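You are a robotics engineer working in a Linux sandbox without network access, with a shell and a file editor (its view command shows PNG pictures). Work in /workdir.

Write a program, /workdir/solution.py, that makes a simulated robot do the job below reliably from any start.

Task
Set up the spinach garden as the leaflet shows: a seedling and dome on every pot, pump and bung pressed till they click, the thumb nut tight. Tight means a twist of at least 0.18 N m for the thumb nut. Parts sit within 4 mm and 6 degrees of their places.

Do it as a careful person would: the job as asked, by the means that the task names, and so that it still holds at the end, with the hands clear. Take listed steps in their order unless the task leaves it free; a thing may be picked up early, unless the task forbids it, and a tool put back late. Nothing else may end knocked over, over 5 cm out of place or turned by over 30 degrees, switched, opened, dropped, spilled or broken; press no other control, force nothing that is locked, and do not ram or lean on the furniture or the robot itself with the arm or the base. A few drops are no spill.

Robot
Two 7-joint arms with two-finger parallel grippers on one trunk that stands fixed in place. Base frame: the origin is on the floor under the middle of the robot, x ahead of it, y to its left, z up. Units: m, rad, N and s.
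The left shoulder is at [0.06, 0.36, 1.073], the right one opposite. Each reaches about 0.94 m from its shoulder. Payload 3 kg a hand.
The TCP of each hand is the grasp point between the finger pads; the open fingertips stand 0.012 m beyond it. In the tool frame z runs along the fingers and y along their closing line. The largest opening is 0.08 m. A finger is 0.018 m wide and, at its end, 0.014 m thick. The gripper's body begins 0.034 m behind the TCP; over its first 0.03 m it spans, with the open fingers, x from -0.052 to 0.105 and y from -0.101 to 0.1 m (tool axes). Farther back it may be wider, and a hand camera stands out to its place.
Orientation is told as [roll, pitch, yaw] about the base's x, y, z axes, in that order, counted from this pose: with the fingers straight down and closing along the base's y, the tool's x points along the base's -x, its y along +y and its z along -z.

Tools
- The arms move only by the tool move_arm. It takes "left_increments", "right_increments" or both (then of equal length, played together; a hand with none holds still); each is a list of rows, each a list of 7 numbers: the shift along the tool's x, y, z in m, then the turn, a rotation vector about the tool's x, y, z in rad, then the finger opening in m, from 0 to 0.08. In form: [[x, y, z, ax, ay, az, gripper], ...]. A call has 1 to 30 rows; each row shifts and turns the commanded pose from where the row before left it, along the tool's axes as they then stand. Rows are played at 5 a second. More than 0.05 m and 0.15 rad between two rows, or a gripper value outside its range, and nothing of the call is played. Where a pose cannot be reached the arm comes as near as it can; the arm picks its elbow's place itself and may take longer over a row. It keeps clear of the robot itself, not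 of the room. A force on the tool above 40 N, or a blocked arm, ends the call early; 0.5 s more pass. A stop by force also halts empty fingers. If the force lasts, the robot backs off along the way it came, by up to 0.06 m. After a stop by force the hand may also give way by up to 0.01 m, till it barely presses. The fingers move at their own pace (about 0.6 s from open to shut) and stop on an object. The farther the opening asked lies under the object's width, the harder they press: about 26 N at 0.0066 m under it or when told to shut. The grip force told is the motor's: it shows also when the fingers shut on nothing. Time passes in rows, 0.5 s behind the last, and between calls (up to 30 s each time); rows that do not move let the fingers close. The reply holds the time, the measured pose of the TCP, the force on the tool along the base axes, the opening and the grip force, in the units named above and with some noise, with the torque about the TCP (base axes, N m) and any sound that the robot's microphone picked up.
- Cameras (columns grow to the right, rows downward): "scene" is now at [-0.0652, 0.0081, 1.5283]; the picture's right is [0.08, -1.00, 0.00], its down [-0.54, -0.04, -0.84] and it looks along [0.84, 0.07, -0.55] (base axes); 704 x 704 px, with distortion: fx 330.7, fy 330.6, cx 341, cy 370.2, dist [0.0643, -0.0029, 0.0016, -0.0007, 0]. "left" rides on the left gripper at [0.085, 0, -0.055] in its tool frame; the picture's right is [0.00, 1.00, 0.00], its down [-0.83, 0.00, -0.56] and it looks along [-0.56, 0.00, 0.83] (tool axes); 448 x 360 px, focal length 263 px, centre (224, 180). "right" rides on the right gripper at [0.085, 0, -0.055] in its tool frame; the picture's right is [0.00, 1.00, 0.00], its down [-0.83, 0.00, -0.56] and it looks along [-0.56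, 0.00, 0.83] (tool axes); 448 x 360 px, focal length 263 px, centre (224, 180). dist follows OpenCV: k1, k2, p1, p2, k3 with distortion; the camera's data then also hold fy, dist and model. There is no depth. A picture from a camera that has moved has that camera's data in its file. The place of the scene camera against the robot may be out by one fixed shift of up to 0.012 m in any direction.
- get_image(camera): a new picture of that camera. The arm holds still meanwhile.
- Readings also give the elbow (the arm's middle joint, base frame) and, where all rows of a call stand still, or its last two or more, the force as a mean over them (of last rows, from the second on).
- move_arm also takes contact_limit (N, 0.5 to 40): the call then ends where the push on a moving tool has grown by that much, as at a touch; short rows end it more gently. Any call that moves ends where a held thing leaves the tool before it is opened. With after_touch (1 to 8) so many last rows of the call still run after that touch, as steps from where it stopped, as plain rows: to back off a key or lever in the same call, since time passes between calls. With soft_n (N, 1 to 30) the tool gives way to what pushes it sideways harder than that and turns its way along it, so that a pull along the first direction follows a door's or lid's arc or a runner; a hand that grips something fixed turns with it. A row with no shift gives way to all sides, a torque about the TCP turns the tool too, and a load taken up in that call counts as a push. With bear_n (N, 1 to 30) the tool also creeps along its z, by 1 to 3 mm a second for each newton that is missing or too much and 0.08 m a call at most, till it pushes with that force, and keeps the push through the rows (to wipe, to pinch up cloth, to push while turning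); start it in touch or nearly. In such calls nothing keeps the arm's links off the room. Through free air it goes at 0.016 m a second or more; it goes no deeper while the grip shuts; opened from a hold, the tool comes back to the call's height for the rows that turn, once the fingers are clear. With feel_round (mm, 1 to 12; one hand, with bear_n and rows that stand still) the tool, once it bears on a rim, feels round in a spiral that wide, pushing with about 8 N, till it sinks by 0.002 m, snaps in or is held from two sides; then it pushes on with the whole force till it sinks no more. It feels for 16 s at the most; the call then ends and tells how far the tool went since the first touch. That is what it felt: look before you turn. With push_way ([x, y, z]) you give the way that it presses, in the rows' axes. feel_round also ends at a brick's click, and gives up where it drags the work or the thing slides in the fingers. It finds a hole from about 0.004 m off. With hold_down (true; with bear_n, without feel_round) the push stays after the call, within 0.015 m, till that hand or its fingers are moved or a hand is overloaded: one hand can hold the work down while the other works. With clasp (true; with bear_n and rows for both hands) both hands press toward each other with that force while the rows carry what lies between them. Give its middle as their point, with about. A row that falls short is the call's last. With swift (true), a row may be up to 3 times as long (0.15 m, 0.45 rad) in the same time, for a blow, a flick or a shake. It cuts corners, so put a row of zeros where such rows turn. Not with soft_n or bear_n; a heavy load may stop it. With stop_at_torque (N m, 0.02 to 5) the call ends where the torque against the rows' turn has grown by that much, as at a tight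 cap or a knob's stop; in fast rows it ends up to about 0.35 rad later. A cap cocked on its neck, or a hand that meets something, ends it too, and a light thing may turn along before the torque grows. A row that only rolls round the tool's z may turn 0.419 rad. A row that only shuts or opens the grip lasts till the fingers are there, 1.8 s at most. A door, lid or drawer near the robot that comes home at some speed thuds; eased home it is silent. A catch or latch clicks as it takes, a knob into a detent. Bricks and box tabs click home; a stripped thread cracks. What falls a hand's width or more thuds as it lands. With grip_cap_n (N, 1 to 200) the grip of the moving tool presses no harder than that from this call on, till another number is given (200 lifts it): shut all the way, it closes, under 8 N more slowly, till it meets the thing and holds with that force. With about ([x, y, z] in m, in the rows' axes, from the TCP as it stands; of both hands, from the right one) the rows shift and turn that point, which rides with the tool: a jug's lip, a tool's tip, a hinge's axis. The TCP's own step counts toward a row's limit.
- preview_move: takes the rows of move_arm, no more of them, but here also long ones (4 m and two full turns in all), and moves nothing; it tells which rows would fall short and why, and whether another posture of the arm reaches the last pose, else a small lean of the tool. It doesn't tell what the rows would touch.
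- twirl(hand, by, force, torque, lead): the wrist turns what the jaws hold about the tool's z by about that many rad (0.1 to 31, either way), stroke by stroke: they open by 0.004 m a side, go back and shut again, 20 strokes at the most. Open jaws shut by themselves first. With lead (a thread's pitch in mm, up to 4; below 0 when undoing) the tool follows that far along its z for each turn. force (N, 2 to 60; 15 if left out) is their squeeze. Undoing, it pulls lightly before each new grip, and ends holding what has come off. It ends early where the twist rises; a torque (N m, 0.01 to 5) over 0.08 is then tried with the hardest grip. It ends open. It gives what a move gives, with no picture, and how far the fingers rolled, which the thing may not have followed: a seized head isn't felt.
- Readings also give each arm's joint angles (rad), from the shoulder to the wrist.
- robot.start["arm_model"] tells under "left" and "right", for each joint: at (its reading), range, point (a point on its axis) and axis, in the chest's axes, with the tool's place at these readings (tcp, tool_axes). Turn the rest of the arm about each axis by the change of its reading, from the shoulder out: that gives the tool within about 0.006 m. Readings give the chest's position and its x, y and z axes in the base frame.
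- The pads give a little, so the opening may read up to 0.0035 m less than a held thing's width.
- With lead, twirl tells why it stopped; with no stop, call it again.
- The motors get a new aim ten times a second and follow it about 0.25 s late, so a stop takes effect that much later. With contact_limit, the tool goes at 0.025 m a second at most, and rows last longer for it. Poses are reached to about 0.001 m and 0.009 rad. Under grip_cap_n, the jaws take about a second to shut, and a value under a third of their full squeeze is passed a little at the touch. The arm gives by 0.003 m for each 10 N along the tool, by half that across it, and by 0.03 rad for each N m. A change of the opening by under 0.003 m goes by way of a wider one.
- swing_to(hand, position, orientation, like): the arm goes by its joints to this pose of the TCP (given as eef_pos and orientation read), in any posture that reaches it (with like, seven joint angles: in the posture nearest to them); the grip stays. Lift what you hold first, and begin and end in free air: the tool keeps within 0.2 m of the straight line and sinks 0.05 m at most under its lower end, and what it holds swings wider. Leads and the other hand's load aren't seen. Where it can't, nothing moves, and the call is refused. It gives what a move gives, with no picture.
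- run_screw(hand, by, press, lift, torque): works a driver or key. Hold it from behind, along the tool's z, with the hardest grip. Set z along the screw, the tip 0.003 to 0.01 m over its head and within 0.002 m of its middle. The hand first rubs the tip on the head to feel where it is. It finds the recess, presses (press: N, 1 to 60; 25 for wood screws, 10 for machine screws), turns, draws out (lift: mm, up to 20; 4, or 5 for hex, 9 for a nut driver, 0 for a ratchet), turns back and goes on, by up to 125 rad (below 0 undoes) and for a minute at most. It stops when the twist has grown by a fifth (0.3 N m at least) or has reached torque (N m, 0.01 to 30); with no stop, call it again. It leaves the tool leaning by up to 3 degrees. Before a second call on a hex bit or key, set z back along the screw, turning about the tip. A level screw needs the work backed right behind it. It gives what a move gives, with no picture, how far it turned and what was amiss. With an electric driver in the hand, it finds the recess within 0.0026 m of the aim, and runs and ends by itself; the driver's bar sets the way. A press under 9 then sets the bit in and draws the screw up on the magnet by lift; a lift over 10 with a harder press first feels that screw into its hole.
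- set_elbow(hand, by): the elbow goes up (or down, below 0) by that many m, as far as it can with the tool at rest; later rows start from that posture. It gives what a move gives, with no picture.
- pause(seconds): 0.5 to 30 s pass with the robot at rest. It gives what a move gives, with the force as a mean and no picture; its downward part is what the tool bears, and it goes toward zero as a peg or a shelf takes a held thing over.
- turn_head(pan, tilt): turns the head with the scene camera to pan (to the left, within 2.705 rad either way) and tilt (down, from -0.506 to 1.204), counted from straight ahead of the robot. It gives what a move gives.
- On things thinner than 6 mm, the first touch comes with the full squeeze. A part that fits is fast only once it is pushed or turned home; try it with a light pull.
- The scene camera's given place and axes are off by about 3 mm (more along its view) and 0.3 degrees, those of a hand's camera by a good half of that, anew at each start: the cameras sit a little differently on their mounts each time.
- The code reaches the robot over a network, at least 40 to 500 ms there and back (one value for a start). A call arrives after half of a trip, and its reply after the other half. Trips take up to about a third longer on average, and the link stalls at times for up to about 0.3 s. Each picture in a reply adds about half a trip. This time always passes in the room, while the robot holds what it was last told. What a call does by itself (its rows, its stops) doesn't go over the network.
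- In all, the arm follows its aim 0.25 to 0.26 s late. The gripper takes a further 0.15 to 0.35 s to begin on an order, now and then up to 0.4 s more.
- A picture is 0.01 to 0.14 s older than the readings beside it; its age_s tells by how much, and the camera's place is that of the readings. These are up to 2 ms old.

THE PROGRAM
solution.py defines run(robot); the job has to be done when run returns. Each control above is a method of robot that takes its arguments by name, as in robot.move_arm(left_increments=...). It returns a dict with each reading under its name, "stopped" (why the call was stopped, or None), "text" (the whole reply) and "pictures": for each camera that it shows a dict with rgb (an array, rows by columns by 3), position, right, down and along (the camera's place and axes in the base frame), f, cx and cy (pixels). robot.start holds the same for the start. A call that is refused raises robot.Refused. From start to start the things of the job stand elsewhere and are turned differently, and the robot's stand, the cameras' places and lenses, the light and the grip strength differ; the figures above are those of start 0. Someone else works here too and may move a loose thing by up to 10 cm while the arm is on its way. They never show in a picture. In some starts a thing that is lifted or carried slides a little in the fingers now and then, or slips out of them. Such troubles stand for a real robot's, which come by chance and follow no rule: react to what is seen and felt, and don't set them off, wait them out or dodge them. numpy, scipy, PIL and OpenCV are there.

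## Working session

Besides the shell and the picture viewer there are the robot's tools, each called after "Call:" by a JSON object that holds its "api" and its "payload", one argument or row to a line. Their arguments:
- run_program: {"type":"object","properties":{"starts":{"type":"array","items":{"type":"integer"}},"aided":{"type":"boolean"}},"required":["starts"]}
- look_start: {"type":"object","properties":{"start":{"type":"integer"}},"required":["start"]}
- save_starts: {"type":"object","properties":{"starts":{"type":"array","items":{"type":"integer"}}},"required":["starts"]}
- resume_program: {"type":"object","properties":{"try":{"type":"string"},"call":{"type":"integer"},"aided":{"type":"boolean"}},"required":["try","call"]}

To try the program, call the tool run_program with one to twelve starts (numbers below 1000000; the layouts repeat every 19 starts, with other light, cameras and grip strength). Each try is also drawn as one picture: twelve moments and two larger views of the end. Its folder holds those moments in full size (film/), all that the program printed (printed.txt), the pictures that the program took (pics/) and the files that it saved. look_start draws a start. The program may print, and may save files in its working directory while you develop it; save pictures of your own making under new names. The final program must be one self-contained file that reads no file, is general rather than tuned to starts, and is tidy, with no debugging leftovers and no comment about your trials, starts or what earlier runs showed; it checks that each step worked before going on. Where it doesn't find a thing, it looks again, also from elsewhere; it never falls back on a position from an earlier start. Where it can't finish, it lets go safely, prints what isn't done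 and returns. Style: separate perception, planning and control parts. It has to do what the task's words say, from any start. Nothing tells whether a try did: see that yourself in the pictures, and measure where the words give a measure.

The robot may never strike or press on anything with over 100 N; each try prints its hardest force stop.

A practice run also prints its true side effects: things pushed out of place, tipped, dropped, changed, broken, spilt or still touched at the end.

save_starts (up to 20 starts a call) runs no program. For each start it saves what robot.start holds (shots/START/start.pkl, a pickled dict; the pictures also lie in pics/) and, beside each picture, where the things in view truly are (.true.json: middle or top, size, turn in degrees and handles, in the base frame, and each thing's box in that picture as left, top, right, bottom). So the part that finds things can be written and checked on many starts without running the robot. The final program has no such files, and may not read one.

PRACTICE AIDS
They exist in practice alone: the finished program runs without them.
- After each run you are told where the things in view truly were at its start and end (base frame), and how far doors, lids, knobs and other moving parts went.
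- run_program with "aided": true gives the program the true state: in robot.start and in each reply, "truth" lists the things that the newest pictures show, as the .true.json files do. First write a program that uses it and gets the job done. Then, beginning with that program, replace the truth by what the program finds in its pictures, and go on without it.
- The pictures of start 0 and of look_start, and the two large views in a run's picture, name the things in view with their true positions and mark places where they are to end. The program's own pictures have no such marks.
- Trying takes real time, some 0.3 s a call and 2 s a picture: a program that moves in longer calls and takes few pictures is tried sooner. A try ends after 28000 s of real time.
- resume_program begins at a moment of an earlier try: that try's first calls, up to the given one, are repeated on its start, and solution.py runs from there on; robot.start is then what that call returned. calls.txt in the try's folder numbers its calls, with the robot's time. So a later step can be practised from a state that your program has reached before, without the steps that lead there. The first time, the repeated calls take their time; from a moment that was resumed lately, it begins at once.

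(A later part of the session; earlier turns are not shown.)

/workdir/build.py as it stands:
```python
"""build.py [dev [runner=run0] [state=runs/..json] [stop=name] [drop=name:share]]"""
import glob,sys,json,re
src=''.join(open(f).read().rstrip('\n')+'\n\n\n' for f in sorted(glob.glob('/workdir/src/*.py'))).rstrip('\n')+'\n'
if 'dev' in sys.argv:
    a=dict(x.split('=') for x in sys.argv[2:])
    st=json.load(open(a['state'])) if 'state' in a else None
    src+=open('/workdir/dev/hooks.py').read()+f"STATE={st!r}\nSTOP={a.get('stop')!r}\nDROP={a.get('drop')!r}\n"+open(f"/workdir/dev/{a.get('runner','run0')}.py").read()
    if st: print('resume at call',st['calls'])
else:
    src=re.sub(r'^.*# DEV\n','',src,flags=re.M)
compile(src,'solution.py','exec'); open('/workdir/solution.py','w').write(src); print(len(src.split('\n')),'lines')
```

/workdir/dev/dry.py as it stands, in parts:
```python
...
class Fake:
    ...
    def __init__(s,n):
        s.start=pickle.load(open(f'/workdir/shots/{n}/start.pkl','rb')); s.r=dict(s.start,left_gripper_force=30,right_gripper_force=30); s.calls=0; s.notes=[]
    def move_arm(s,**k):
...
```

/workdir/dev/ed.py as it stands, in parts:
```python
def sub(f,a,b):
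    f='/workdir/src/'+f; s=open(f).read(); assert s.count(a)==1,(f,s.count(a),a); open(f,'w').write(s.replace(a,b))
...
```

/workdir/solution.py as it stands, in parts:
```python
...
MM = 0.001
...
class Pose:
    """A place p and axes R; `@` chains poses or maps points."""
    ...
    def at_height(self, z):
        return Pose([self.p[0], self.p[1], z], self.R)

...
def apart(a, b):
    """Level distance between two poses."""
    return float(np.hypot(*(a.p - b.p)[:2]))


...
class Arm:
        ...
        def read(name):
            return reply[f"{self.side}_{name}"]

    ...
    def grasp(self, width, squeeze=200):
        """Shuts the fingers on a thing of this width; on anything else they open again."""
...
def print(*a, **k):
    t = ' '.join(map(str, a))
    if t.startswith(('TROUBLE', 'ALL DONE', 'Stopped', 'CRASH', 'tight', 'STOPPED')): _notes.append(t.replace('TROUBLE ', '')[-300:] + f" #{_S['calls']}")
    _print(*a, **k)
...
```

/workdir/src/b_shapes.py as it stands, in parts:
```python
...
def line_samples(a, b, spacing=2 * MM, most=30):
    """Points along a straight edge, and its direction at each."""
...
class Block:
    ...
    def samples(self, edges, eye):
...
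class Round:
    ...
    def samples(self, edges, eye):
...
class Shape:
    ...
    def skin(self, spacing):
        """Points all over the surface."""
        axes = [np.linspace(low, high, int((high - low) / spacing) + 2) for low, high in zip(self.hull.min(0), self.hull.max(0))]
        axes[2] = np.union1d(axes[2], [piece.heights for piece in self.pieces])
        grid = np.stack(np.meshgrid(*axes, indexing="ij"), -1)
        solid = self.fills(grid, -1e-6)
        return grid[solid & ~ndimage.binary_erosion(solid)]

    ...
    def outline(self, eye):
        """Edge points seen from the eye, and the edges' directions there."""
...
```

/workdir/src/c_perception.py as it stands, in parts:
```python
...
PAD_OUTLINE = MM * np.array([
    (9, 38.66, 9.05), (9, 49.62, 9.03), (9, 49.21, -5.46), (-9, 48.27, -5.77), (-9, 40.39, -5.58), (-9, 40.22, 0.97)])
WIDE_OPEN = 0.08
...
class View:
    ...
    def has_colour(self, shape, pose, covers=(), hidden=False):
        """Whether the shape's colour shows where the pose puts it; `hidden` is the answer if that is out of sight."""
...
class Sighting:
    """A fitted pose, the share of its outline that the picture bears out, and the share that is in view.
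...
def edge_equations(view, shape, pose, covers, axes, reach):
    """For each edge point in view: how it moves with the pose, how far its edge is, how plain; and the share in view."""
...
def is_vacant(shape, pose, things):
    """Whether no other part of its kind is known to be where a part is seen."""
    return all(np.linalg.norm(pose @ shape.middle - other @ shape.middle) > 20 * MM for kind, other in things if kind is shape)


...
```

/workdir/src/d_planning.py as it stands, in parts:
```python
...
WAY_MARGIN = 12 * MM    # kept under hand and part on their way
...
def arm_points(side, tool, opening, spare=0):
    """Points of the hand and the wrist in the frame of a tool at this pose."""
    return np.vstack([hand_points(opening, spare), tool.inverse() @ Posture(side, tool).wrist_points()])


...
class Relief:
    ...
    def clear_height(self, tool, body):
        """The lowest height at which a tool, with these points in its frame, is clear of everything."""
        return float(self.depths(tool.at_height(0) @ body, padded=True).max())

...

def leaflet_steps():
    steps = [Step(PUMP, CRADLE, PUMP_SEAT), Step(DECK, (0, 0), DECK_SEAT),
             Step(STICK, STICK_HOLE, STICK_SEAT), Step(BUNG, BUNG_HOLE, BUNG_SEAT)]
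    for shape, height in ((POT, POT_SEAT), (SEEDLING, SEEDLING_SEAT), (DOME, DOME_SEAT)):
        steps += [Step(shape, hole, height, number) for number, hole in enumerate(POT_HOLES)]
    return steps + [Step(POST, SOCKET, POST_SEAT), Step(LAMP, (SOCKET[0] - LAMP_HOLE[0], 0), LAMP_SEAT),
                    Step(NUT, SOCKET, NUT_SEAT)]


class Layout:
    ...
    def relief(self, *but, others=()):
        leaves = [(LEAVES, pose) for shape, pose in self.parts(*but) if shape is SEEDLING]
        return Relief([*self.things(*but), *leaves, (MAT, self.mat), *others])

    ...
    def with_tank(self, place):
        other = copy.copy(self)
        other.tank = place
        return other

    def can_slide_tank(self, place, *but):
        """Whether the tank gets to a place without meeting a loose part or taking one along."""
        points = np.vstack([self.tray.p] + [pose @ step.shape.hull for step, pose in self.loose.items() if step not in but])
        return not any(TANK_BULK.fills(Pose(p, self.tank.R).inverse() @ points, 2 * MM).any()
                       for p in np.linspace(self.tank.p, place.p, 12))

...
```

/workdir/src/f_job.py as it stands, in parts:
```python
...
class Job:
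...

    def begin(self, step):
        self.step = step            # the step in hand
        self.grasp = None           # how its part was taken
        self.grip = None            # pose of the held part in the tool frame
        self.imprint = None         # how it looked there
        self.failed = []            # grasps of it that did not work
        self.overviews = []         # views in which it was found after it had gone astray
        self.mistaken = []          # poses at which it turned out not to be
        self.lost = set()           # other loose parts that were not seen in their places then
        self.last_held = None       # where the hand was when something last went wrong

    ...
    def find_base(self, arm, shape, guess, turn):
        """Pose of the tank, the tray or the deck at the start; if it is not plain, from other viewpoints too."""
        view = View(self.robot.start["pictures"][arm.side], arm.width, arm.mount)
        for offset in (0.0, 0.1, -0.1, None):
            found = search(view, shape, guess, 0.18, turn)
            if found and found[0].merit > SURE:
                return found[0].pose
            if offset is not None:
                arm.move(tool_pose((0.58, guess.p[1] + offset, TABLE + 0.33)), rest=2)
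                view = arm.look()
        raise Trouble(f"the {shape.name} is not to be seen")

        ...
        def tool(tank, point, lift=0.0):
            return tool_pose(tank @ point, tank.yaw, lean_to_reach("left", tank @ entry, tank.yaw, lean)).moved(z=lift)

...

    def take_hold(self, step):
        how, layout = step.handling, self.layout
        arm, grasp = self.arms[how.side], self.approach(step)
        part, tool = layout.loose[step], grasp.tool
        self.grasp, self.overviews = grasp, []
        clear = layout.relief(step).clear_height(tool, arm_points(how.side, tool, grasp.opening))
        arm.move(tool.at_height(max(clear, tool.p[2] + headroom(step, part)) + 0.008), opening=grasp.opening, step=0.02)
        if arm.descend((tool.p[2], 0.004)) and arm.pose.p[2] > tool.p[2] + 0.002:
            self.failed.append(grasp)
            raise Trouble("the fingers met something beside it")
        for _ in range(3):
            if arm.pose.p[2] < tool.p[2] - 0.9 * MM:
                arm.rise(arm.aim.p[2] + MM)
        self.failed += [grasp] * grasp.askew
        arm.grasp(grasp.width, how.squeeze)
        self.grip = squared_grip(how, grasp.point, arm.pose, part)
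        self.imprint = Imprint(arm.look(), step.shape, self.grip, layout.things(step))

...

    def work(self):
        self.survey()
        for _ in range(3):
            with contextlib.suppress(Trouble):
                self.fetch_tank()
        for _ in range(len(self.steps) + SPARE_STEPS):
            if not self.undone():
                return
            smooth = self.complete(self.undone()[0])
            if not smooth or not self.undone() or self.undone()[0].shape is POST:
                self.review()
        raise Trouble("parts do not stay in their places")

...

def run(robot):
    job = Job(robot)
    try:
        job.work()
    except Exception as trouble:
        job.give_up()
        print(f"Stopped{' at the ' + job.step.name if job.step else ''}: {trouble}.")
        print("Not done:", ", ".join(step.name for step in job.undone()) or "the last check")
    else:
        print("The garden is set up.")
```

```bash
cd /workdir; cat src/c_perception.py
```

```text
# =============================================================================
# Perception
# =============================================================================

# The hand camera in the tool frame: its axes are the picture's right, down and along.
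CAMERA = Pose([0.085, 0, -0.0558], np.array([[0, -0.8269, -0.5624], [1, 0, 0], [0, -0.5624, 0.8269]]))
# Dark outline of one finger pad in the tool frame, with the fingers wide open.
PAD_OUTLINE = MM * np.array([
    (9, 38.66, 9.05), (9, 49.62, 9.03), (9, 49.21, -5.46), (-9, 48.27, -5.77), (-9, 40.39, -5.58), (-9, 40.22, 0.97)])
WIDE_OPEN = 0.08

# How loosely a fit may move a pose: shifts along, and turns about, x, y and z.
ON_LEVEL = np.array([0.02, 0.02, 1e-6, 1e-6, 1e-6, 0.1])
ANY_WAY = np.array([0.01, 0.01, 0.01, 0.1, 0.1, 0.1])
IN_PADS = np.array([0.004, 0.001, 0.004, 0.02, 0.1, 0.05])
FINGERS_PLAY = np.array([0.0002, 0.0005, 0.0002, 0.005, 0.002, 0.005])
SLIDING = np.array([0.0007, 0.0005, 0.002, 0.005, 0.03, 0.005])
SPINNING = np.array([0.0007, 0.0005, 0.002, 0.005, 0.03, 0.1])
ON_TENON = np.array([0.005, 0.005, 0.0003, 0.03, 0.03, 0.05])
SURE = 0.55     # share of an outline that has to match for a thing to count as seen
FAINT, CRISP = 0.018, 0.06      # contrasts of the edges of clear and of opaque things

COLOURS = {
    "black": lambda r, g, b, level: max(r, g, b) < 0.62 * level,
    "pale": lambda r, g, b, level: r + g + b > 1.7 * level and b > 0.45 * max(r, g),
    "green": lambda r, g, b, level: g > 0.95 * r and g > 1.6 * b,
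    "blue": lambda r, g, b, level: b > 1.25 * r,
    "red": lambda r, g, b, level: r > 1.9 * g,
    "brown": lambda r, g, b, level: r > 1.08 * g and g < 0.8 * level,
}


def covered(points, eye, covers):
    """Which points lie behind one of the covers, each a shape and its pose."""
    hidden = np.zeros(len(points), bool)
    sight = unit(points - eye)
    for shape, pose in covers:
        near = ~hidden & (np.linalg.norm(np.cross(sight, pose @ shape.middle - eye), axis=1) < shape.radius)
        if near.any():
            back = pose.inverse()
            hidden[near] = shape.hides(back @ points[near], back @ eye)
    return hidden


class View:
    """One picture of a hand camera, with the camera's place in the base frame."""

    BINS = 8

    def __init__(self, picture, opening, mount):
        left, _, right = np.linalg.svd(np.array([picture[axis] for axis in ("right", "down", "along")]).T)
        told = Pose(picture["position"], left @ right)
        self.tool = told @ CAMERA.inverse()
        self.camera = told @ mount
        self.focal = float(picture["f"])
        self.centre = np.array([picture["cx"], picture["cy"]]) - 0.5
        self.rgb = np.asarray(picture["rgb"])
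        self.image = cv2.GaussianBlur(self.rgb.astype(np.float32), (0, 0), 0.7)
        self.size = np.array(self.image.shape[1::-1])
        self.level = float(np.median(self.image[..., 1]))
        self.clear = self.mask_fingers(opening)
        self.responses = {}

    def project(self, points):
        local = (points - self.camera.p) @ self.camera.R
        return local[..., :2] / np.maximum(local[..., 2:], 0.005) * self.focal + self.centre

    def mask_fingers(self, opening):
        clear = np.zeros(self.image.shape[:2], np.uint8)
        clear[3:-3, 3:-3] = 1
        pad = [(y, z) for y in (-2, 15.5) for z in (-7, 10.5)]
        shank = [(6, -5), (15.5, -5), (18, -35), (32, -35)]
        for side in (-1, 1):
            for section in (pad, shank):
                corners = [(x * MM, side * (opening / 2 + y * MM), z * MM) for x in (-10, 10) for y, z in section]
                pixels = np.round(self.project(self.tool @ corners)).astype(np.int32)
                cv2.fillConvexPoly(clear, cv2.convexHull(pixels), 0)
        return clear

    def shows(self, pixels):
        column, row = np.moveaxis(np.clip(np.round(pixels), 0, self.size - 1).astype(int), -1, 0)
        return self.clear[row, column] > 0

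    def edge_pixels(self, points, directions):
        """Pixels of edge points, and the edges' normals in the picture."""
        pixels = self.project(points)
        along = self.project(points + 0.1 * MM * directions) - pixels
        along /= np.linalg.norm(along, axis=1, keepdims=True) + 1e-12
        return pixels, np.c_[-along[:, 1], along[:, 0]]

    def nearest_edges(self, pixels, normals, reach):
        """For each pixel: how far along its normal an edge lies, and how plain it is (0 to 1)."""
        if len(pixels) == 0:
            return np.zeros(0), np.zeros(0)
        steps = np.arange(-reach - 1, reach + 1.01, 0.5)
        along = np.c_[-normals[:, 1], normals[:, 0]]
        profile = 0
        for side in (-1, 0, 1):
            grid = (pixels[:, None] + normals[:, None] * steps[:, None] + side * along[:, None]).astype(np.float32)
            profile = profile + cv2.remap(self.image, grid[..., 0], grid[..., 1], cv2.INTER_LINEAR,
                                          borderMode=cv2.BORDER_REPLICATE) / 3
        slope = np.linalg.norm(profile[:, 2:] - profile[:, :-2], axis=2)
        steps, inner = steps[1:-1], slope[:, 1:-1]
        peaks = (inner >= slope[:, 2:]) & (inner >= slope[:, :-2])
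        merit = np.where(peaks, np.sqrt(inner) * np.exp(-(steps[1:-1] / reach) ** 2), 0)
        rows, best = np.arange(len(pixels)), merit.argmax(1) + 1
        before, peak, after = (slope[rows, best + shift] for shift in (-1, 0, 1))
        offsets = steps[best] + np.clip(0.25 * (before - after) / np.minimum(before - 2 * peak + after, -1e-6), -1, 1)
        contrast = peak / (profile[rows, best + 1].mean(1) + 25)
        return offsets, np.where(merit.max(1) > 0, np.clip((contrast - 0.02) / 0.05, 0, 1), 0)

    @classmethod
    def bins_of(cls, normals):
        return np.round(np.arctan2(normals[:, 1], normals[:, 0]) * cls.BINS / np.pi).astype(int) % cls.BINS

    def edge_responses(self, contrast):
        """For each of some normal directions: how near an edge by each pixel comes to this contrast."""
        if contrast not in self.responses:
            gx, gy = (cv2.Sobel(self.image, cv2.CV_32F, *order, scale=1 / 8) for order in ((1, 0), (0, 1)))
            scale = contrast * (self.image.mean(2) + 25)
            angles = np.arange(self.BINS) * np.pi / self.BINS
            slopes = [np.linalg.norm(np.cos(a) * gx + np.sin(a) * gy, axis=2) / scale for a in angles]
            layers = []
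            for index, slope in enumerate(slopes):
                plain = np.clip(slope - 2 * slopes[index - self.BINS // 2] - 1 / 6, 0, 1)
                spread = cv2.GaussianBlur(cv2.dilate(plain, np.ones((3, 3))), (0, 0), 1.2)
                layers.append(np.where(self.clear, spread, 0.25))
            self.responses[contrast] = np.array(layers, np.float32)
        return self.responses[contrast]

    def uncovered(self, points, covers):
        """Which points lie in the picture, behind neither the fingers nor one of the covering shapes."""
        seen = self.shows(self.project(points))
        seen[seen] = ~covered(points[seen], self.camera.p, covers)
        return seen

    def has_colour(self, shape, pose, covers=(), hidden=False):
        """Whether the shape's colour shows where the pose puts it; `hidden` is the answer if that is out of sight."""
        if shape.colour is None:
            return True
        spots = pose @ shape.spots
        pixels = np.round(self.project(spots[self.uncovered(spots, covers)])).astype(int)
        if len(pixels) == 0:
            return hidden
        return bool(COLOURS[shape.colour](*np.median(self.image[pixels[:, 1], pixels[:, 0]], axis=0), self.level))


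class Sighting:
    """A fitted pose, the share of its outline that the picture bears out, and the share that is in view.

    Its merit is low as well where only the edges of one direction match, as on any straight thing.
    """

    def __init__(self, pose, match=0.0, in_view=0.0, crosswise=1.0):
        self.pose, self.match, self.in_view = pose, match, in_view
        self.merit = match * min(1.0, 0.4 + in_view) * min(1.0, 0.5 + crosswise)


def merit(sighting):
    return sighting.merit


def robust_step(slopes, offsets, weights, leeway, drift, reach):
    """Least-squares step that brings model edges onto picture edges, held back by the leeway."""
    step = np.zeros(len(leeway))
    for _ in range(5):
        trust = weights / (1 + ((offsets - slopes @ step) / (0.3 * reach)) ** 2)
        normal = slopes.T @ (slopes * trust[:, None]) + np.diag(leeway ** -2.0)
        step = np.linalg.solve(normal, slopes.T @ (trust * offsets) - drift / leeway ** 2)
    return step


def visible_outline(view, shape, pose, covers=()):
    """Edge points and directions of a shape in the base frame, and the share of them in view."""
    points, directions = shape.outline(pose.inverse() @ view.camera.p)
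    points, directions = pose @ points, directions @ pose.R.T
    seen = view.uncovered(points, covers)
    return points[seen], directions[seen], float(seen.mean()) if len(seen) else 0.0


def edge_equations(view, shape, pose, covers, axes, reach):
    """For each edge point in view: how it moves with the pose, how far its edge is, how plain; and the share in view."""
    points, directions, in_view = visible_outline(view, shape, pose, covers)
    if len(points) < 12:
        return np.zeros((0, 6)), np.zeros(0), np.zeros(0), in_view
    pixels, normals = view.edge_pixels(points, directions)
    motions = [np.tile(axis, (len(points), 1)) for axis in axes.R.T] + [np.cross(axis, points - axes.p) for axis in axes.R.T]
    slopes = np.array([((view.project(points + 1e-6 * m) - pixels) * normals).sum(1) / 1e-6 for m in motions]).T
    if shape.is_round:
        spin = axes.R.T @ pose.R[:, 2]
        slopes[:, 3:] -= np.outer(slopes[:, 3:] @ spin, spin)
    return slopes, *view.nearest_edges(pixels, normals, reach), in_view


def fit(view, shape, pose, leeway=ON_LEVEL, frame=None, covers=(), reaches=(5, 3, 2, 1.5), also=()):
    """Refines a pose on the edges in a view, and `also` in others; `covers` are shapes that may stand in front."""
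    frame = frame or Pose(pose.p)
    start, drift = pose, np.zeros(6)
    for reach in reaches:
        *columns, in_view = zip(*[edge_equations(one, shape, pose, covers, frame @ Pose(drift[:3]), reach) for one in (view, *also)])
        slopes, offsets, weights = (np.concatenate(column) for column in columns)
        if len(offsets) == 0:
            return Sighting(pose)
        step = robust_step(slopes, offsets, weights, leeway, drift, reach)
        drift = drift + step
        pose = start.nudged(drift, frame)
    found = np.minimum(2 * weights, 1) * (np.abs(offsets - slopes @ step) < 0.9)
    lengthwise = np.abs(slopes[:, :3] @ frame.R.T @ pose.R[:, 2]) < 0.15 * np.linalg.norm(slopes[:, :3], axis=1)
    return Sighting(pose, float(found.mean()), max(in_view), float(found[~lengthwise].sum() / max(1, (~lengthwise).sum())))


def fit_fallen(views, shape, pose, covers):
    """A pose refined on some views: in the attitude given, or in another if that fits much better."""
    level = fit(views[0], shape, pose, covers=covers, also=views[1:])
    if len(views) == 1:
        return level
    free = fit(views[0], shape, pose, ANY_WAY, covers=covers, reaches=(8, 5, 3, 2, 2, 1.5), also=views[1:])
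    lowest = [(sighting.pose @ shape.hull)[:, 2].min() for sighting in (free, level)]
    sunk = lowest[0] < min(lowest[1], TABLE + TRAY_LEVEL) - 3 * MM
    return free if free.match > level.match + 0.12 and not sunk else level


def outline_scores(view, shape, pose, shifts, covers=()):
    """How well the picture's edges agree with the shape at each of some shifts of its pose."""
    points, directions = shape.outline(pose.inverse() @ view.camera.p)
    points, directions = pose @ points, directions @ pose.R.T
    seen = ~covered(points, view.camera.p, covers)
    points, directions = points[seen], directions[seen]
    if len(points) == 0:
        return np.zeros(len(shifts))
    stride = max(1, len(points) // 120)
    points, directions = points[::stride], directions[::stride]
    bins = View.bins_of(view.edge_pixels(points, directions)[1])
    local, steps = (np.float32(v @ view.camera.R).T for v in (points - view.camera.p, shifts))
    scale = np.float32(view.focal) / np.maximum(local[2] + steps[2][:, None], np.float32(0.005))
    column, row = (np.clip((local[k] + steps[k][:, None]) * scale + np.float32(view.centre[k] + 0.5),
                           0, int(view.size[k]) - 1).astype(np.int32) for k in (0, 1))
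    return view.edge_responses(FAINT if shape is DOME else CRISP)[bins, row, column].mean(1)


def search(view, shape, guess, radius, turn=0.0, covers=(), ground=None, keep=4):
    """Sightings of a shape within a radius and a turn of a guess, the best first.

    They have the guess's tilt, and its height unless a ground is given for them to rest on.
    """
    pitch = 2.5 * np.linalg.norm(guess @ shape.middle - view.camera.p) / view.focal
    extent = np.abs((shape.hull @ guess.R.T)[:, :2]).max()
    count = int(turn * extent / pitch / 1.5)
    tiles = int(np.ceil(radius / max(0.045 if ground else 0.03, extent)))
    half = radius / tiles
    offsets = np.linspace(-half, half, 2 * int(np.ceil(half / pitch)) + 1)
    middles = (2 * np.arange(tiles) + 1 - tiles) * half
    level_shifts = np.array([(x, y, 0) for x in offsets for y in offsets])
    hits = []
    for x, y in itertools.product(middles, middles):
        for yaw in np.linspace(-turn, turn, 2 * count + 1) if count else [0.0]:
            pose = Pose(guess.p + (x, y, 0), rotation(z=yaw) @ guess.R)
            shifts = ground.rest(shape, pose, level_shifts) if ground else level_shifts
            scores = outline_scores(view, shape, pose, shifts, () if ground else covers)
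            hits += [(scores[i], pose.moved(*shifts[i])) for i in np.argsort(-scores)[:12]]
    marks = shape.hull[:: len(shape.hull) // 8]
    tried, found = [], []
    for _, pose in sorted(hits, key=lambda hit: -hit[0]):
        pixels = view.project(pose @ marks)
        if all(np.linalg.norm(pixels - other, axis=1).max() > 6 for other in tried) and view.has_colour(shape, pose, covers):
            tried.append(pixels)
            found.append(fit(view, shape, pose, covers=covers))
            if len(found) == keep:
                break
    return sorted(found, key=merit, reverse=True)


def is_vacant(shape, pose, things):
    """Whether no other part of its kind is known to be where a part is seen."""
    return all(np.linalg.norm(pose @ shape.middle - other @ shape.middle) > 20 * MM for kind, other in things if kind is shape)


def lying_tilt(shape):
    return QUARTER - {POT: 0.27, STICK: 0.09}.get(shape, 0)


def attitudes(shape, rare):
    """The ways in which a dropped part may come to rest, each with how far it may be turned: upright or on its
    side, or else the rare ones: propped up on something, or upside down."""
    if shape in (DECK, LAMP):
        slants = [(x, 0) for x in (-0.33, -0.15, 0.15, 0.33)] + [(0, y) for y in (-0.45, -0.2, 0.2, 0.45)]
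        return [(rotation(x, y), 0.4) for x, y in slants] if rare else [(rotation(), 0.9)]
    if rare:
        tilts = (0.2, 0.45, 0.9, 1.15, 1.35, 1.8) if shape is POST else (0.45, 1.0, 2.0)
        return [(rotation(y=np.pi), 0)] * (shape in STANDS_ON_ITS_HEAD) + [(rotation(y=tilt), np.pi) for tilt in tilts]
    sides = [rotation(y=lying_tilt(shape))] + [rotation(x=QUARTER)] * (shape is PUMP)
    return [(rotation(), {PUMP: QUARTER, POST: QUARTER / 2}.get(shape, 0))] + [(side, np.pi) for side in sides]


def locate(view, shape, guess, covers=(), plain=0.8):
    """Sighting of a thing that is where it was thought to be, or very near."""
    found = [fit(view, shape, guess, covers=covers)]
    if found[0].match < plain:
        found += search(view, shape, guess, 0.007, 0.0 if shape.is_round else 0.04, covers)
    return max(found, key=merit)


def turn_to_nozzle(views, pose, covers):
    """The pump's body looks alike from four sides; of those poses, the one at which the nozzle shows."""
    def evidence(pump):
        return sum(view.has_colour(NOZZLE, pump, [*covers, (PUMP_BULK, pump)], hidden=0.4) for view in views)

    middle = Pose(PUMP_BULK.middle)
    poses = [pose @ Pose(middle.p, rotation(y=turn * QUARTER)) @ middle.inverse() for turn in range(4)]
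    return max((pump for pump in poses if pump.R[2, 2] > -0.8), key=evidence, default=pose)


def locate_astray(view, overviews, shape, guess, covers):
    """Sighting from close by of a part that may have fallen; where it is not plain, the overviews help."""
    guesses = [turn_to_nozzle([view, *overviews], guess, covers) if shape is PUMP else guess]
    if shape in STANDS_ON_ITS_HEAD and np.sin(guess.tilt) < 0.3:
        guesses.append(guess @ Pose(2 * shape.middle, rotation(y=np.pi)))
    near = max((locate(view, shape, pose, covers) for pose in guesses), key=lambda sighting: sighting.match)
    joint = fit_fallen([view, *overviews], shape, near.pose, covers)
    return near if near.match > joint.match + 0.15 * (near.match < 0.8) or near.match < 0.35 else joint


class Imprint:
    """The edges of a part as the hand camera saw them when it was grasped; they move only if the part slides."""

    def __init__(self, view, shape, grip, covers=()):
        pose = fit(view, shape, view.tool @ grip, IN_PADS, view.tool, covers).pose
        points, directions, _ = visible_outline(view, shape, pose, covers)
        pixels, normals = view.edge_pixels(points, directions)
        offsets, weights = view.nearest_edges(pixels, normals, 2)
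        telling = (weights > 0.7) & (np.abs(normals[:, 1]) > 0.5)
        self.pixels, self.normals = (pixels + offsets[:, None] * normals)[telling], normals[telling]

    def holds(self, view):
        """Whether those edges are still there, give or take the fingers' sideways play."""
        if len(self.pixels) < 4:
            return False
        shares = []
        for play in (0, -1, 1):
            offsets, weights = view.nearest_edges(self.pixels + (play, 0), self.normals, 2)
            shares.append(np.mean((np.abs(offsets) < 1) & (weights > 0.2)))
        print("    rest", round(max(shares), 2), len(self.pixels))  # DEV
        return max(shares) > 0.66


def slid_grip(view, shape, grip, least):
    """The pose in the tool frame of a part that has slid down or swung in the fingers; None if it shows no such change.

    The pump may also have spun about its round nozzle.
    """
    held = view.tool @ grip
    shifts = np.array([(0, 0, -z) for z in np.arange(-3, 35 if shape is POST else 14, 0.6) * MM])
    swings = np.arange(-0.3, 0.301, 0.01 if shape.radius > 0.06 else 0.03)
    spins, leeway = (np.arange(-0.3, 0.301, 0.06), SPINNING) if shape is PUMP else ([0], SLIDING)
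    hits = []
    for swing, spin in itertools.product(swings, spins):
        pose = held.nudged(np.array([0, 0, 0, 0, swing, spin]), view.tool)
        scores = outline_scores(view, shape, pose, shifts)
        hits.append((scores.max(), pose.moved(*shifts[scores.argmax()])))
    hits.sort(key=lambda hit: -hit[0])
    best = max((fit(view, shape, pose, leeway, view.tool, reaches=(3, 2, 1.5)) for _, pose in hits[:6]), key=merit)
    unmoved = fit(view, shape, held, FINGERS_PLAY, view.tool, reaches=(2, 1.5))
    print("    slid", np.round((best.pose.p - held.p) * 1000, 1), round(turn_between(best.pose, held), 3), round(best.merit, 2), round(unmoved.merit, 2))  # DEV
    moved = np.linalg.norm(best.pose.p - held.p) > 2 * MM or turn_between(best.pose, held) > 0.04
    return view.tool.inverse() @ best.pose if moved and best.merit > max(least, unmoved.merit + 0.15) else None


def mount_from_fingers(picture, opening):
    """How a hand camera sits on its mount, from where its wide open finger pads show; None if unclear."""
    edges = [line_samples(*(np.array(ends) + [0, (opening - WIDE_OPEN) / 2, 0]) * [1, side, 1], spacing=0.6 * MM, most=14)
             for side in (-1, 1) for ends in zip(PAD_OUTLINE, PAD_OUTLINE[1:])]
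    view = View(picture, opening, Pose())
    told = view.camera
    points = view.tool @ np.vstack([edge[0][2:-2] for edge in edges])
    directions = np.vstack([edge[1][2:-2] for edge in edges]) @ view.tool.R.T
    normals = view.edge_pixels(points, directions)[1]

    def pixels_at(drift):
        view.camera = told @ Pose(drift[:3], rotation(*drift[3:]))
        return view.project(points)

    def darkness(drift):
        pixels = pixels_at(drift)
        inward = normals * np.sign((points - view.tool.p) @ view.tool.R[:, 1])[:, None]
        sides = [np.clip(pixels + 2 * way * inward, 0, view.size - 1).astype(int) for way in (-1, 1)]
        outer, inner = (view.image[side[:, 1], side[:, 0]].sum(1) + 30 for side in sides)
        return np.minimum(np.log(outer / inner), 0.6).mean()

    across, along = np.arange(-5, 5.1) * MM, np.arange(-7, 7.1) * MM
    drift = max((np.array([x, y, z, 0, 0, 0]) for x in across for y in across for z in along), key=darkness)
    leeway = np.array([0.003, 0.003, 0.003, 0.0005, 0.0005, 0.002])
    for reach in (3, 2, 1.5):
        pixels = pixels_at(drift)
        offsets, weights = view.nearest_edges(pixels, normals, reach)
        slopes = np.array([((pixels_at(drift + 1e-6 * e) - pixels) * normals).sum(1) / 1e-6 for e in np.eye(6)]).T
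        step = robust_step(slopes, offsets, weights, leeway, drift, reach)
        drift = drift + step
    if np.mean((weights > 0.5) & (np.abs(offsets - slopes @ step) < 0.7)) < 0.7:
        return None
    return Pose(drift[:3], rotation(*drift[3:]))
```

```bash
cd /workdir; for d in runs/0[34]*; do [ -f $d/printed.txt ] || continue; grep -q "^DROP=None" $d/solution.py 2>/dev/null || continue; awk -v d=$(basename $d) '/^== /{st=$0; sub(/== /,"",st); sub(/ \(after.*/,"",st); tr=0} /^TROUBLE/{tr=1} /^-- hunt/{if(!tr) h[st]++} END{s=""; for(n in h) s=s n "; "; if(s!="") print d, s}' $d/printed.txt; done; echo; for d in runs/0[34]*; do [ -f $d/printed.txt ] || continue; grep -q "^DROP=None" $d/solution.py 2>/dev/null || continue; grep -q "^STATE=None" $d/solution.py || continue; echo -n "x"; grep -h "^TROUBLE.*slip" $d/printed.txt | cut -d' ' -f2-3 | sed 's/ it//' | tr '\n' ',' ; done; echo
```

```text
042_start115 lamp; 
042_start122 thumb nut; 
042_start125 pot 4; 
046_start131 lamp; 
046_start132 dome 1; 
046_start135 dome 1; 
048_start147 pump; 

xxxxxpump,xxpump,xpump,xdome 4,xxxxxxxxlamp,xxxxxseedling 3,xpump,dome 1,post,xxxxxthumb nut,xxxxpump,level stick,xpot 4,thumb nut,xxxxxxxxxxxxpot 4,seedling 3,xxxdeck,xxlevel stick,x
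```

```bash
cd /workdir/dev; python3 t21.py | cut -c1-150 | head -5
```

```text
pump [24, 36, 108, 108, 108, 108, 93, 93, 93, 93, 93, 93, 93, 93, 93, 93, 93, 93]
level stick [45, 45, 45, 45, 45, 45, 45, 45, 45, 88, 88, 88, 88, 88, 88]
bung [129, 129, 96, 96, 96, 96, 96, 96, 96, 96, 96, 96, 96, 96]
pot 1 [30, 88, 88, 88, 88, 88, 88, 88, 88, 88]
pot 2 [30, 30, 30, 88, 88, 88, 88, 88, 88, 88]
```

View /workdir/tmp/a.png

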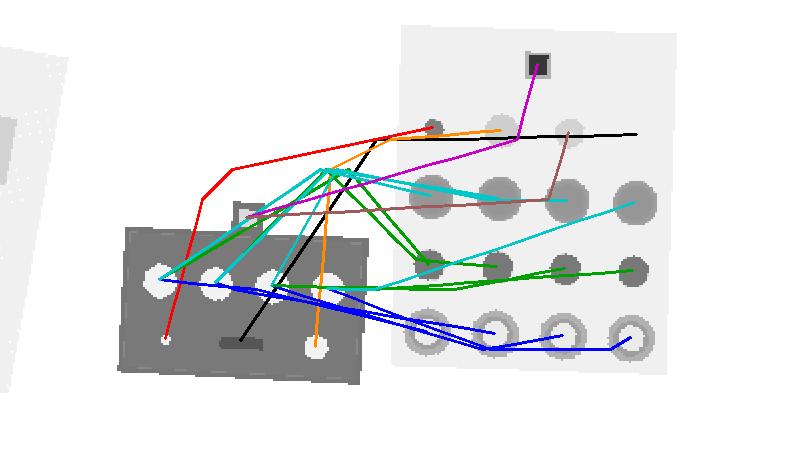

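```bash
cd /workdir; python3 build.py && python3 -c "import runpy;runpy.run_path('solution.py')"; wc -l solution.py; grep -n "DEV\|print(\|open(" solution.py; python3 - <<'E'
import ast,re,collections
src=open('/workdir/solution.py').read(); t=ast.parse(src)
names=collections.Counter(re.findall(r'[A-Za-z_]\w*',src))
defs=set()
for n in ast.walk(t):
    if isinstance(n,(ast.FunctionDef,ast.ClassDef)): defs.add(n.name)
    if isinstance(n,ast.Name) and isinstance(n.ctx,ast.Store): defs.add(n.id)
    if isinstance(n,ast.Attribute) and isinstance(n.ctx,ast.Store): defs.add(n.attr)
    if isinstance(n,ast.arg): defs.add(n.arg)
print([d for d in defs if names[d]<2])
# unused locals / args
for f in ast.walk(t):
    if isinstance(f,ast.FunctionDef):
        st={n.id for n in ast.walk(f) if isinstance(n,ast.Name) and isinstance(n.ctx,ast.Store)}|{a.arg for a in f.args.args}
        ld={n.id for n in ast.walk(f) if isinstance(n,ast.Name) and isinstance(n.ctx,ast.Load)}
        u=st-ld-{'_','self','cls'}
        if u: print(f.name,u)
L=src.split('\n'); print('long',sum(len(l)>120 for l in L),max(map(len,L)))
print([i for i in range(3,len(L)) if not any(L[i-2:i+1])])
print([f.name for f in ast.walk(t) if isinstance(f,(ast.FunctionDef,ast.ClassDef)) and not ast.get_docstring(f)])
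E
python3 -m pyflakes solution.py 2>&1 | head
```

```text
1971 lines
1970 solution.py
1655:        self.imprint = Imprint(arm.look(), step.shape, self.grip, layout.things(step))
1666:            self.grip, self.imprint, arm.held_width = grip, Imprint(view, self.step.shape, grip), arm.width
1967:        print(f"Stopped{' at the ' + job.step.name if job.step else ''}: {trouble}.")
1968:        print("Not done:", ", ".join(step.name for step in job.undone()) or "the last check")
1970:        print("The garden is set up.")
['__matmul__', 'run']
samples {'eye'}
long 18 133
[]
['rotation_vector', 'unit', 'wrap', 'upright', 'turn_between', 'heading', 'ring', 'deck_pieces', 'hand_points', 'merit', 'lying_tilt', 'leaflet_steps', 'is_endwise', 'run', '__init__', '__matmul__', 'inverse', 'moved', 'at_height', 'yaw', 'tilt', '__init__', 'contains', 'samples', '__init__', 'radius', 'contains', 'samples', '__init__', 'fills', '__init__', 'project', 'mask_fingers', 'shows', 'bins_of', '__init__', 'evidence', '__init__', 'pixels_at', 'darkness', '__init__', '__init__', 'cells', 'leg', '__init__', '__init__', '__init__', 'has', 'tank_shape', 'things', 'relief', 'tank_is_astray', 'with_tank', '__init__', 'is_like', 'obstruction', 'on', 'is_free', '__init__', 'note', 'still', 'rise', 'set_fingers', 'look', '__init__', 'begin', 'fetch_tank', 'take_hold', 'undone', 'work', 'read', 'credible', 'tool', 'unseen']
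python3.13: No module named pyflakes
```

```bash
cd /workdir; cp -r src src_old8; grep -n '.\{121,\}' src/*.py | grep -v "# DEV"; cat dev/ed.py; cat build.py
```

```text
src/b_shapes.py:96:        axes = [np.linspace(low, high, int((high - low) / spacing) + 2) for low, high in zip(self.hull.min(0), self.hull.max(0))]
src/b_shapes.py:112:        found = [(points[seen], directions[seen])] + [edge for piece in self.inner for edge in piece.samples(piece.edges, eye)]
src/c_perception.py:182:    """For each edge point in view: how it moves with the pose, how far its edge is, how plain; and the share in view."""
src/c_perception.py:187:    motions = [np.tile(axis, (len(points), 1)) for axis in axes.R.T] + [np.cross(axis, points - axes.p) for axis in axes.R.T]
src/c_perception.py:200:        *columns, in_view = zip(*[edge_equations(one, shape, pose, covers, frame @ Pose(drift[:3]), reach) for one in (view, *also)])
src/c_perception.py:209:    return Sighting(pose, float(found.mean()), max(in_view), float(found[~lengthwise].sum() / max(1, (~lengthwise).sum())))
src/c_perception.py:265:        if all(np.linalg.norm(pixels - other, axis=1).max() > 6 for other in tried) and view.has_colour(shape, pose, covers):
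src/c_perception.py:275:    return all(np.linalg.norm(pose @ shape.middle - other @ shape.middle) > 20 * MM for kind, other in things if kind is shape)
src/c_perception.py:370:    edges = [line_samples(*(np.array(ends) + [0, (opening - WIDE_OPEN) / 2, 0]) * [1, side, 1], spacing=0.6 * MM, most=14)
src/d_planning.py:206:    POT: Handling("right", (0, 0, 49.3), 34.4, QUARTER, 0, 45, 32, 58, 2.0, waists=[52, 48, 19, 12], ends=[45.5], wobble=0.3),
src/d_planning.py:207:    SEEDLING: Handling("right", (0, 0, 55.5), 24, QUARTER, 0, 70, 42, 62, 2.0, squeeze=12, waists=[46, 30, 14], wobble=0.12),
src/d_planning.py:308:        points = np.vstack([self.tray.p] + [pose @ step.shape.hull for step, pose in self.loose.items() if step not in but])
src/d_planning.py:316:        return [self.with_tank(place) for place in places if apart(place, self.tank) > 0.02 and self.can_slide_tank(place, *but)]
src/d_planning.py:357:    """What speaks against a tool pose, the weightiest first: the arm cannot take it, things in the way, things close by."""
src/d_planning.py:399:    holds = [(tool.R, z, np.abs(skin[:, 2] - min(z, how.top - 3 * MM)) < 1.5 * MM) for tool in tools for z in how.waists]
src/d_planning.py:422:        costs.append([beyond, sum(map(grasp.is_like, failed)), int(weight * blocked) + 3 * grasp.askew, int(weight * close)])
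src/f_job.py:109:            found = [sighting for sighting in found if sighting.merit > 0.65 and is_vacant(other.shape, sighting.pose, covers)]
src/f_job.py:208:        tool = tool.at_height(max(tool.p[2], relief.clear_height(tool, arm_points(how.side, tool, opening)) + WAY_MARGIN))
def sub(f,a,b):
    f='/workdir/src/'+f; s=open(f).read(); assert s.count(a)==1,(f,s.count(a),a); open(f,'w').write(s.replace(a,b))
def between(f,a,b,new):
    f='/workdir/src/'+f; s=open(f).read(); i=s.index(a); j=s.index(b,i) if b else len(s); open(f,'w').write(s[:i]+new+s[j:])
"""build.py [dev [runner=run0] [state=runs/..json] [stop=name] [drop=name:share]]"""
import glob,sys,json,re
src=''.join(open(f).read().rstrip('\n')+'\n\n\n' for f in sorted(glob.glob('/workdir/src/*.py'))).rstrip('\n')+'\n'
if 'dev' in sys.argv:
    a=dict(x.split('=') for x in sys.argv[2:])
    st=json.load(open(a['state'])) if 'state' in a else None
    src+=open('/workdir/dev/hooks.py').read()+f"STATE={st!r}\nSTOP={a.get('stop')!r}\nDROP={a.get('drop')!r}\n"+open(f"/workdir/dev/{a.get('runner','run0')}.py").read()
    if st: print('resume at call',st['calls'])
else:
    src=re.sub(r'^.*# DEV\n','',src,flags=re.M)
compile(src,'solution.py','exec'); open('/workdir/solution.py','w').write(src); print(len(src.split('\n')),'lines')
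```

```bash
cd /workdir/dev; cat > e66.py <<'E'
from ed import *
B,C,D,F='b_shapes.py','c_perception.py','d_planning.py','f_job.py'
sub(B,"        axes = [np.linspace(low, high, int((high - low) / spacing) + 2) for low, high in zip(self.hull.min(0), self.hull.max(0))]",
"        bounds = zip(self.hull.min(0), self.hull.max(0))\n        axes = [np.linspace(low, high, int((high - low) / spacing) + 2) for low, high in bounds]")
sub(B,"        found = [(points[seen], directions[seen])] + [edge for piece in self.inner for edge in piece.samples(piece.edges, eye)]\n        return [np.vstack(column) for column in zip(*found)]",
"        inner = [edge for piece in self.inner for edge in piece.samples(piece.edges, eye)]\n        return [np.vstack(column) for column in zip((points[seen], directions[seen]), *inner)]")
sub(C,'"""For each edge point in view: how it moves with the pose, how far its edge is, how plain; and the share in view."""',
'"""For each edge point in view: how it moves with the pose, how far its edge is, how plain; and their share."""')
sub(C,"    motions = [np.tile(axis, (len(points), 1)) for axis in axes.R.T] + [np.cross(axis, points - axes.p) for axis in axes.R.T]",
"    motions = [np.tile(axis, (len(points), 1)) for axis in axes.R.T]\n    motions += [np.cross(axis, points - axes.p) for axis in axes.R.T]")
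sub(C,"        *columns, in_view = zip(*[edge_equations(one, shape, pose, covers, frame @ Pose(drift[:3]), reach) for one in (view, *also)])",
"        axes = frame @ Pose(drift[:3])\n        *columns, in_view = zip(*[edge_equations(one, shape, pose, covers, axes, reach) for one in (view, *also)])")
sub(C,"    return Sighting(pose, float(found.mean()), max(in_view), float(found[~lengthwise].sum() / max(1, (~lengthwise).sum())))",
"    crosswise = float(found[~lengthwise].sum() / max(1, (~lengthwise).sum()))\n    return Sighting(pose, float(found.mean()), max(in_view), crosswise)")
sub(C,"        if all(np.linalg.norm(pixels - other, axis=1).max() > 6 for other in tried) and view.has_colour(shape, pose, covers):",
"        is_new = all(np.linalg.norm(pixels - other, axis=1).max() > 6 for other in tried)\n        if is_new and view.has_colour(shape, pose, covers):")
sub(C,"    return all(np.linalg.norm(pose @ shape.middle - other @ shape.middle) > 20 * MM for kind, other in things if kind is shape)",
"    others = [other @ shape.middle for kind, other in things if kind is shape]\n    return all(np.linalg.norm(pose @ shape.middle - other) > 20 * MM for other in others)")
sub(C,"    edges = [line_samples(*(np.array(ends) + [0, (opening - WIDE_OPEN) / 2, 0]) * [1, side, 1], spacing=0.6 * MM, most=14)\n             for side in (-1, 1) for ends in zip(PAD_OUTLINE, PAD_OUTLINE[1:])]",
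"    outline = PAD_OUTLINE + [0, (opening - WIDE_OPEN) / 2, 0]\n    edges = [line_samples(*np.array(ends) * [1, side, 1], spacing=0.6 * MM, most=14)\n             for side in (-1, 1) for ends in zip(outline, outline[1:])]")
sub(D,"32, 58, 2.0, waists=[52, 48, 19, 12], ends=[45.5], wobble=0.3),","32, 58, 2.0,\n                  waists=[52, 48, 19, 12], ends=[45.5], wobble=0.3),")
sub(D,"62, 2.0, squeeze=12, waists=[46, 30, 14], wobble=0.12),","62, 2.0, squeeze=12,\n                       waists=[46, 30, 14], wobble=0.12),")
sub(D,"        points = np.vstack([self.tray.p] + [pose @ step.shape.hull for step, pose in self.loose.items() if step not in but])",
"        hulls = [pose @ step.shape.hull for step, pose in self.loose.items() if step not in but]\n        points = np.vstack([self.tray.p, *hulls])")
sub(D,"        return [self.with_tank(place) for place in places if apart(place, self.tank) > 0.02 and self.can_slide_tank(place, *but)]",
"        return [self.with_tank(place) for place in places\n                if apart(place, self.tank) > 0.02 and self.can_slide_tank(place, *but)]")
sub(D,'"""What speaks against a tool pose, the weightiest first: the arm cannot take it, things in the way, things close by."""',
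'"""What speaks against a tool pose, the weightiest first: out of reach, things in the way, things close by."""')
sub(D,"    holds = [(tool.R, z, np.abs(skin[:, 2] - min(z, how.top - 3 * MM)) < 1.5 * MM) for tool in tools for z in how.waists]",
"    holds = [(tool.R, z, np.abs(skin[:, 2] - min(z, how.top - 3 * MM)) < 1.5 * MM)\n             for tool in tools for z in how.waists]")
sub(D,"        costs.append([beyond, sum(map(grasp.is_like, failed)), int(weight * blocked) + 3 * grasp.askew, int(weight * close)])",
"        failures = sum(map(grasp.is_like, failed))\n        costs.append([beyond, failures, int(weight * blocked) + 3 * grasp.askew, int(weight * close)])")
sub(F,"            found = [sighting for sighting in found if sighting.merit > 0.65 and is_vacant(other.shape, sighting.pose, covers)]",
"            found = [one for one in found if one.merit > 0.65 and is_vacant(other.shape, one.pose, covers)]")
sub(F,"        tool = tool.at_height(max(tool.p[2], relief.clear_height(tool, arm_points(how.side, tool, opening)) + WAY_MARGIN))",
"        clear = relief.clear_height(tool, arm_points(how.side, tool, opening))\n        tool = tool.at_height(max(tool.p[2], clear + WAY_MARGIN))")
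sub(F,"    def take_hold(self, step):\n",'    def take_hold(self, step):\n        """Grasps a loose part, and notes how it sits in the fingers."""\n')
sub(F,"    def begin(self, step):\n",'    def begin(self, step):\n        """Forgets all that belonged to the step before."""\n')
sub(F,"    def work(self):\n",'    def work(self):\n        """Takes the steps in their order; after a mishap, before the post and at the end it reviews the garden."""\n')
sub(F,"def run(robot):\n",'def run(robot):\n    """Does the job; where it cannot finish, it lets go and prints what is not done."""\n')
sub(D,"def leaflet_steps():\n",'def leaflet_steps():\n    """The parts in the order in which the leaflet has them fitted."""\n')
E
python3 e66.py; cd ..; python3 build.py; grep -c '.\{121,\}' solution.py; cd dev; cat > t26.py <<'E'
# old and new perception agree
import pickle,numpy as np,glob,re
def load(d):
    src=''.join(open(f).read()+'\n' for f in sorted(glob.glob(f'/workdir/{d}/*.py'))); g={}; exec(re.sub(r'^.*# DEV\n','',src,flags=re.M),g); return g
out=[]
for d in ('src_old8','src'):
    g=load(d); r=[]
    for n in (0,5):
        st=pickle.load(open(f'/workdir/shots/{n}/start.pkl','rb'))
        m=g['mount_from_fingers'](st['pictures']['right'],st['right_gripper_width']); v=g['View'](st['pictures']['right'],st['right_gripper_width'],m)
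        s=g['search'](v,g['TRAY'],g['upright'](.66,-.3,.748),.18,.3)[0]; q=g['fit'](v,g['DOME'],s.pose@g['upright'](.1352,.034))
        r+=[*m.p,*s.pose.p,s.merit,*q.pose.p,q.merit,len(g['POT'].skin(.004))]
    out.append(r)
print(np.abs(np.subtract(*out)).max())
E
python3 t26.py; timeout 100 python3 dry.py 3 1
```

```text
1990 lines
0
0.0
3 0 226 25s 
```

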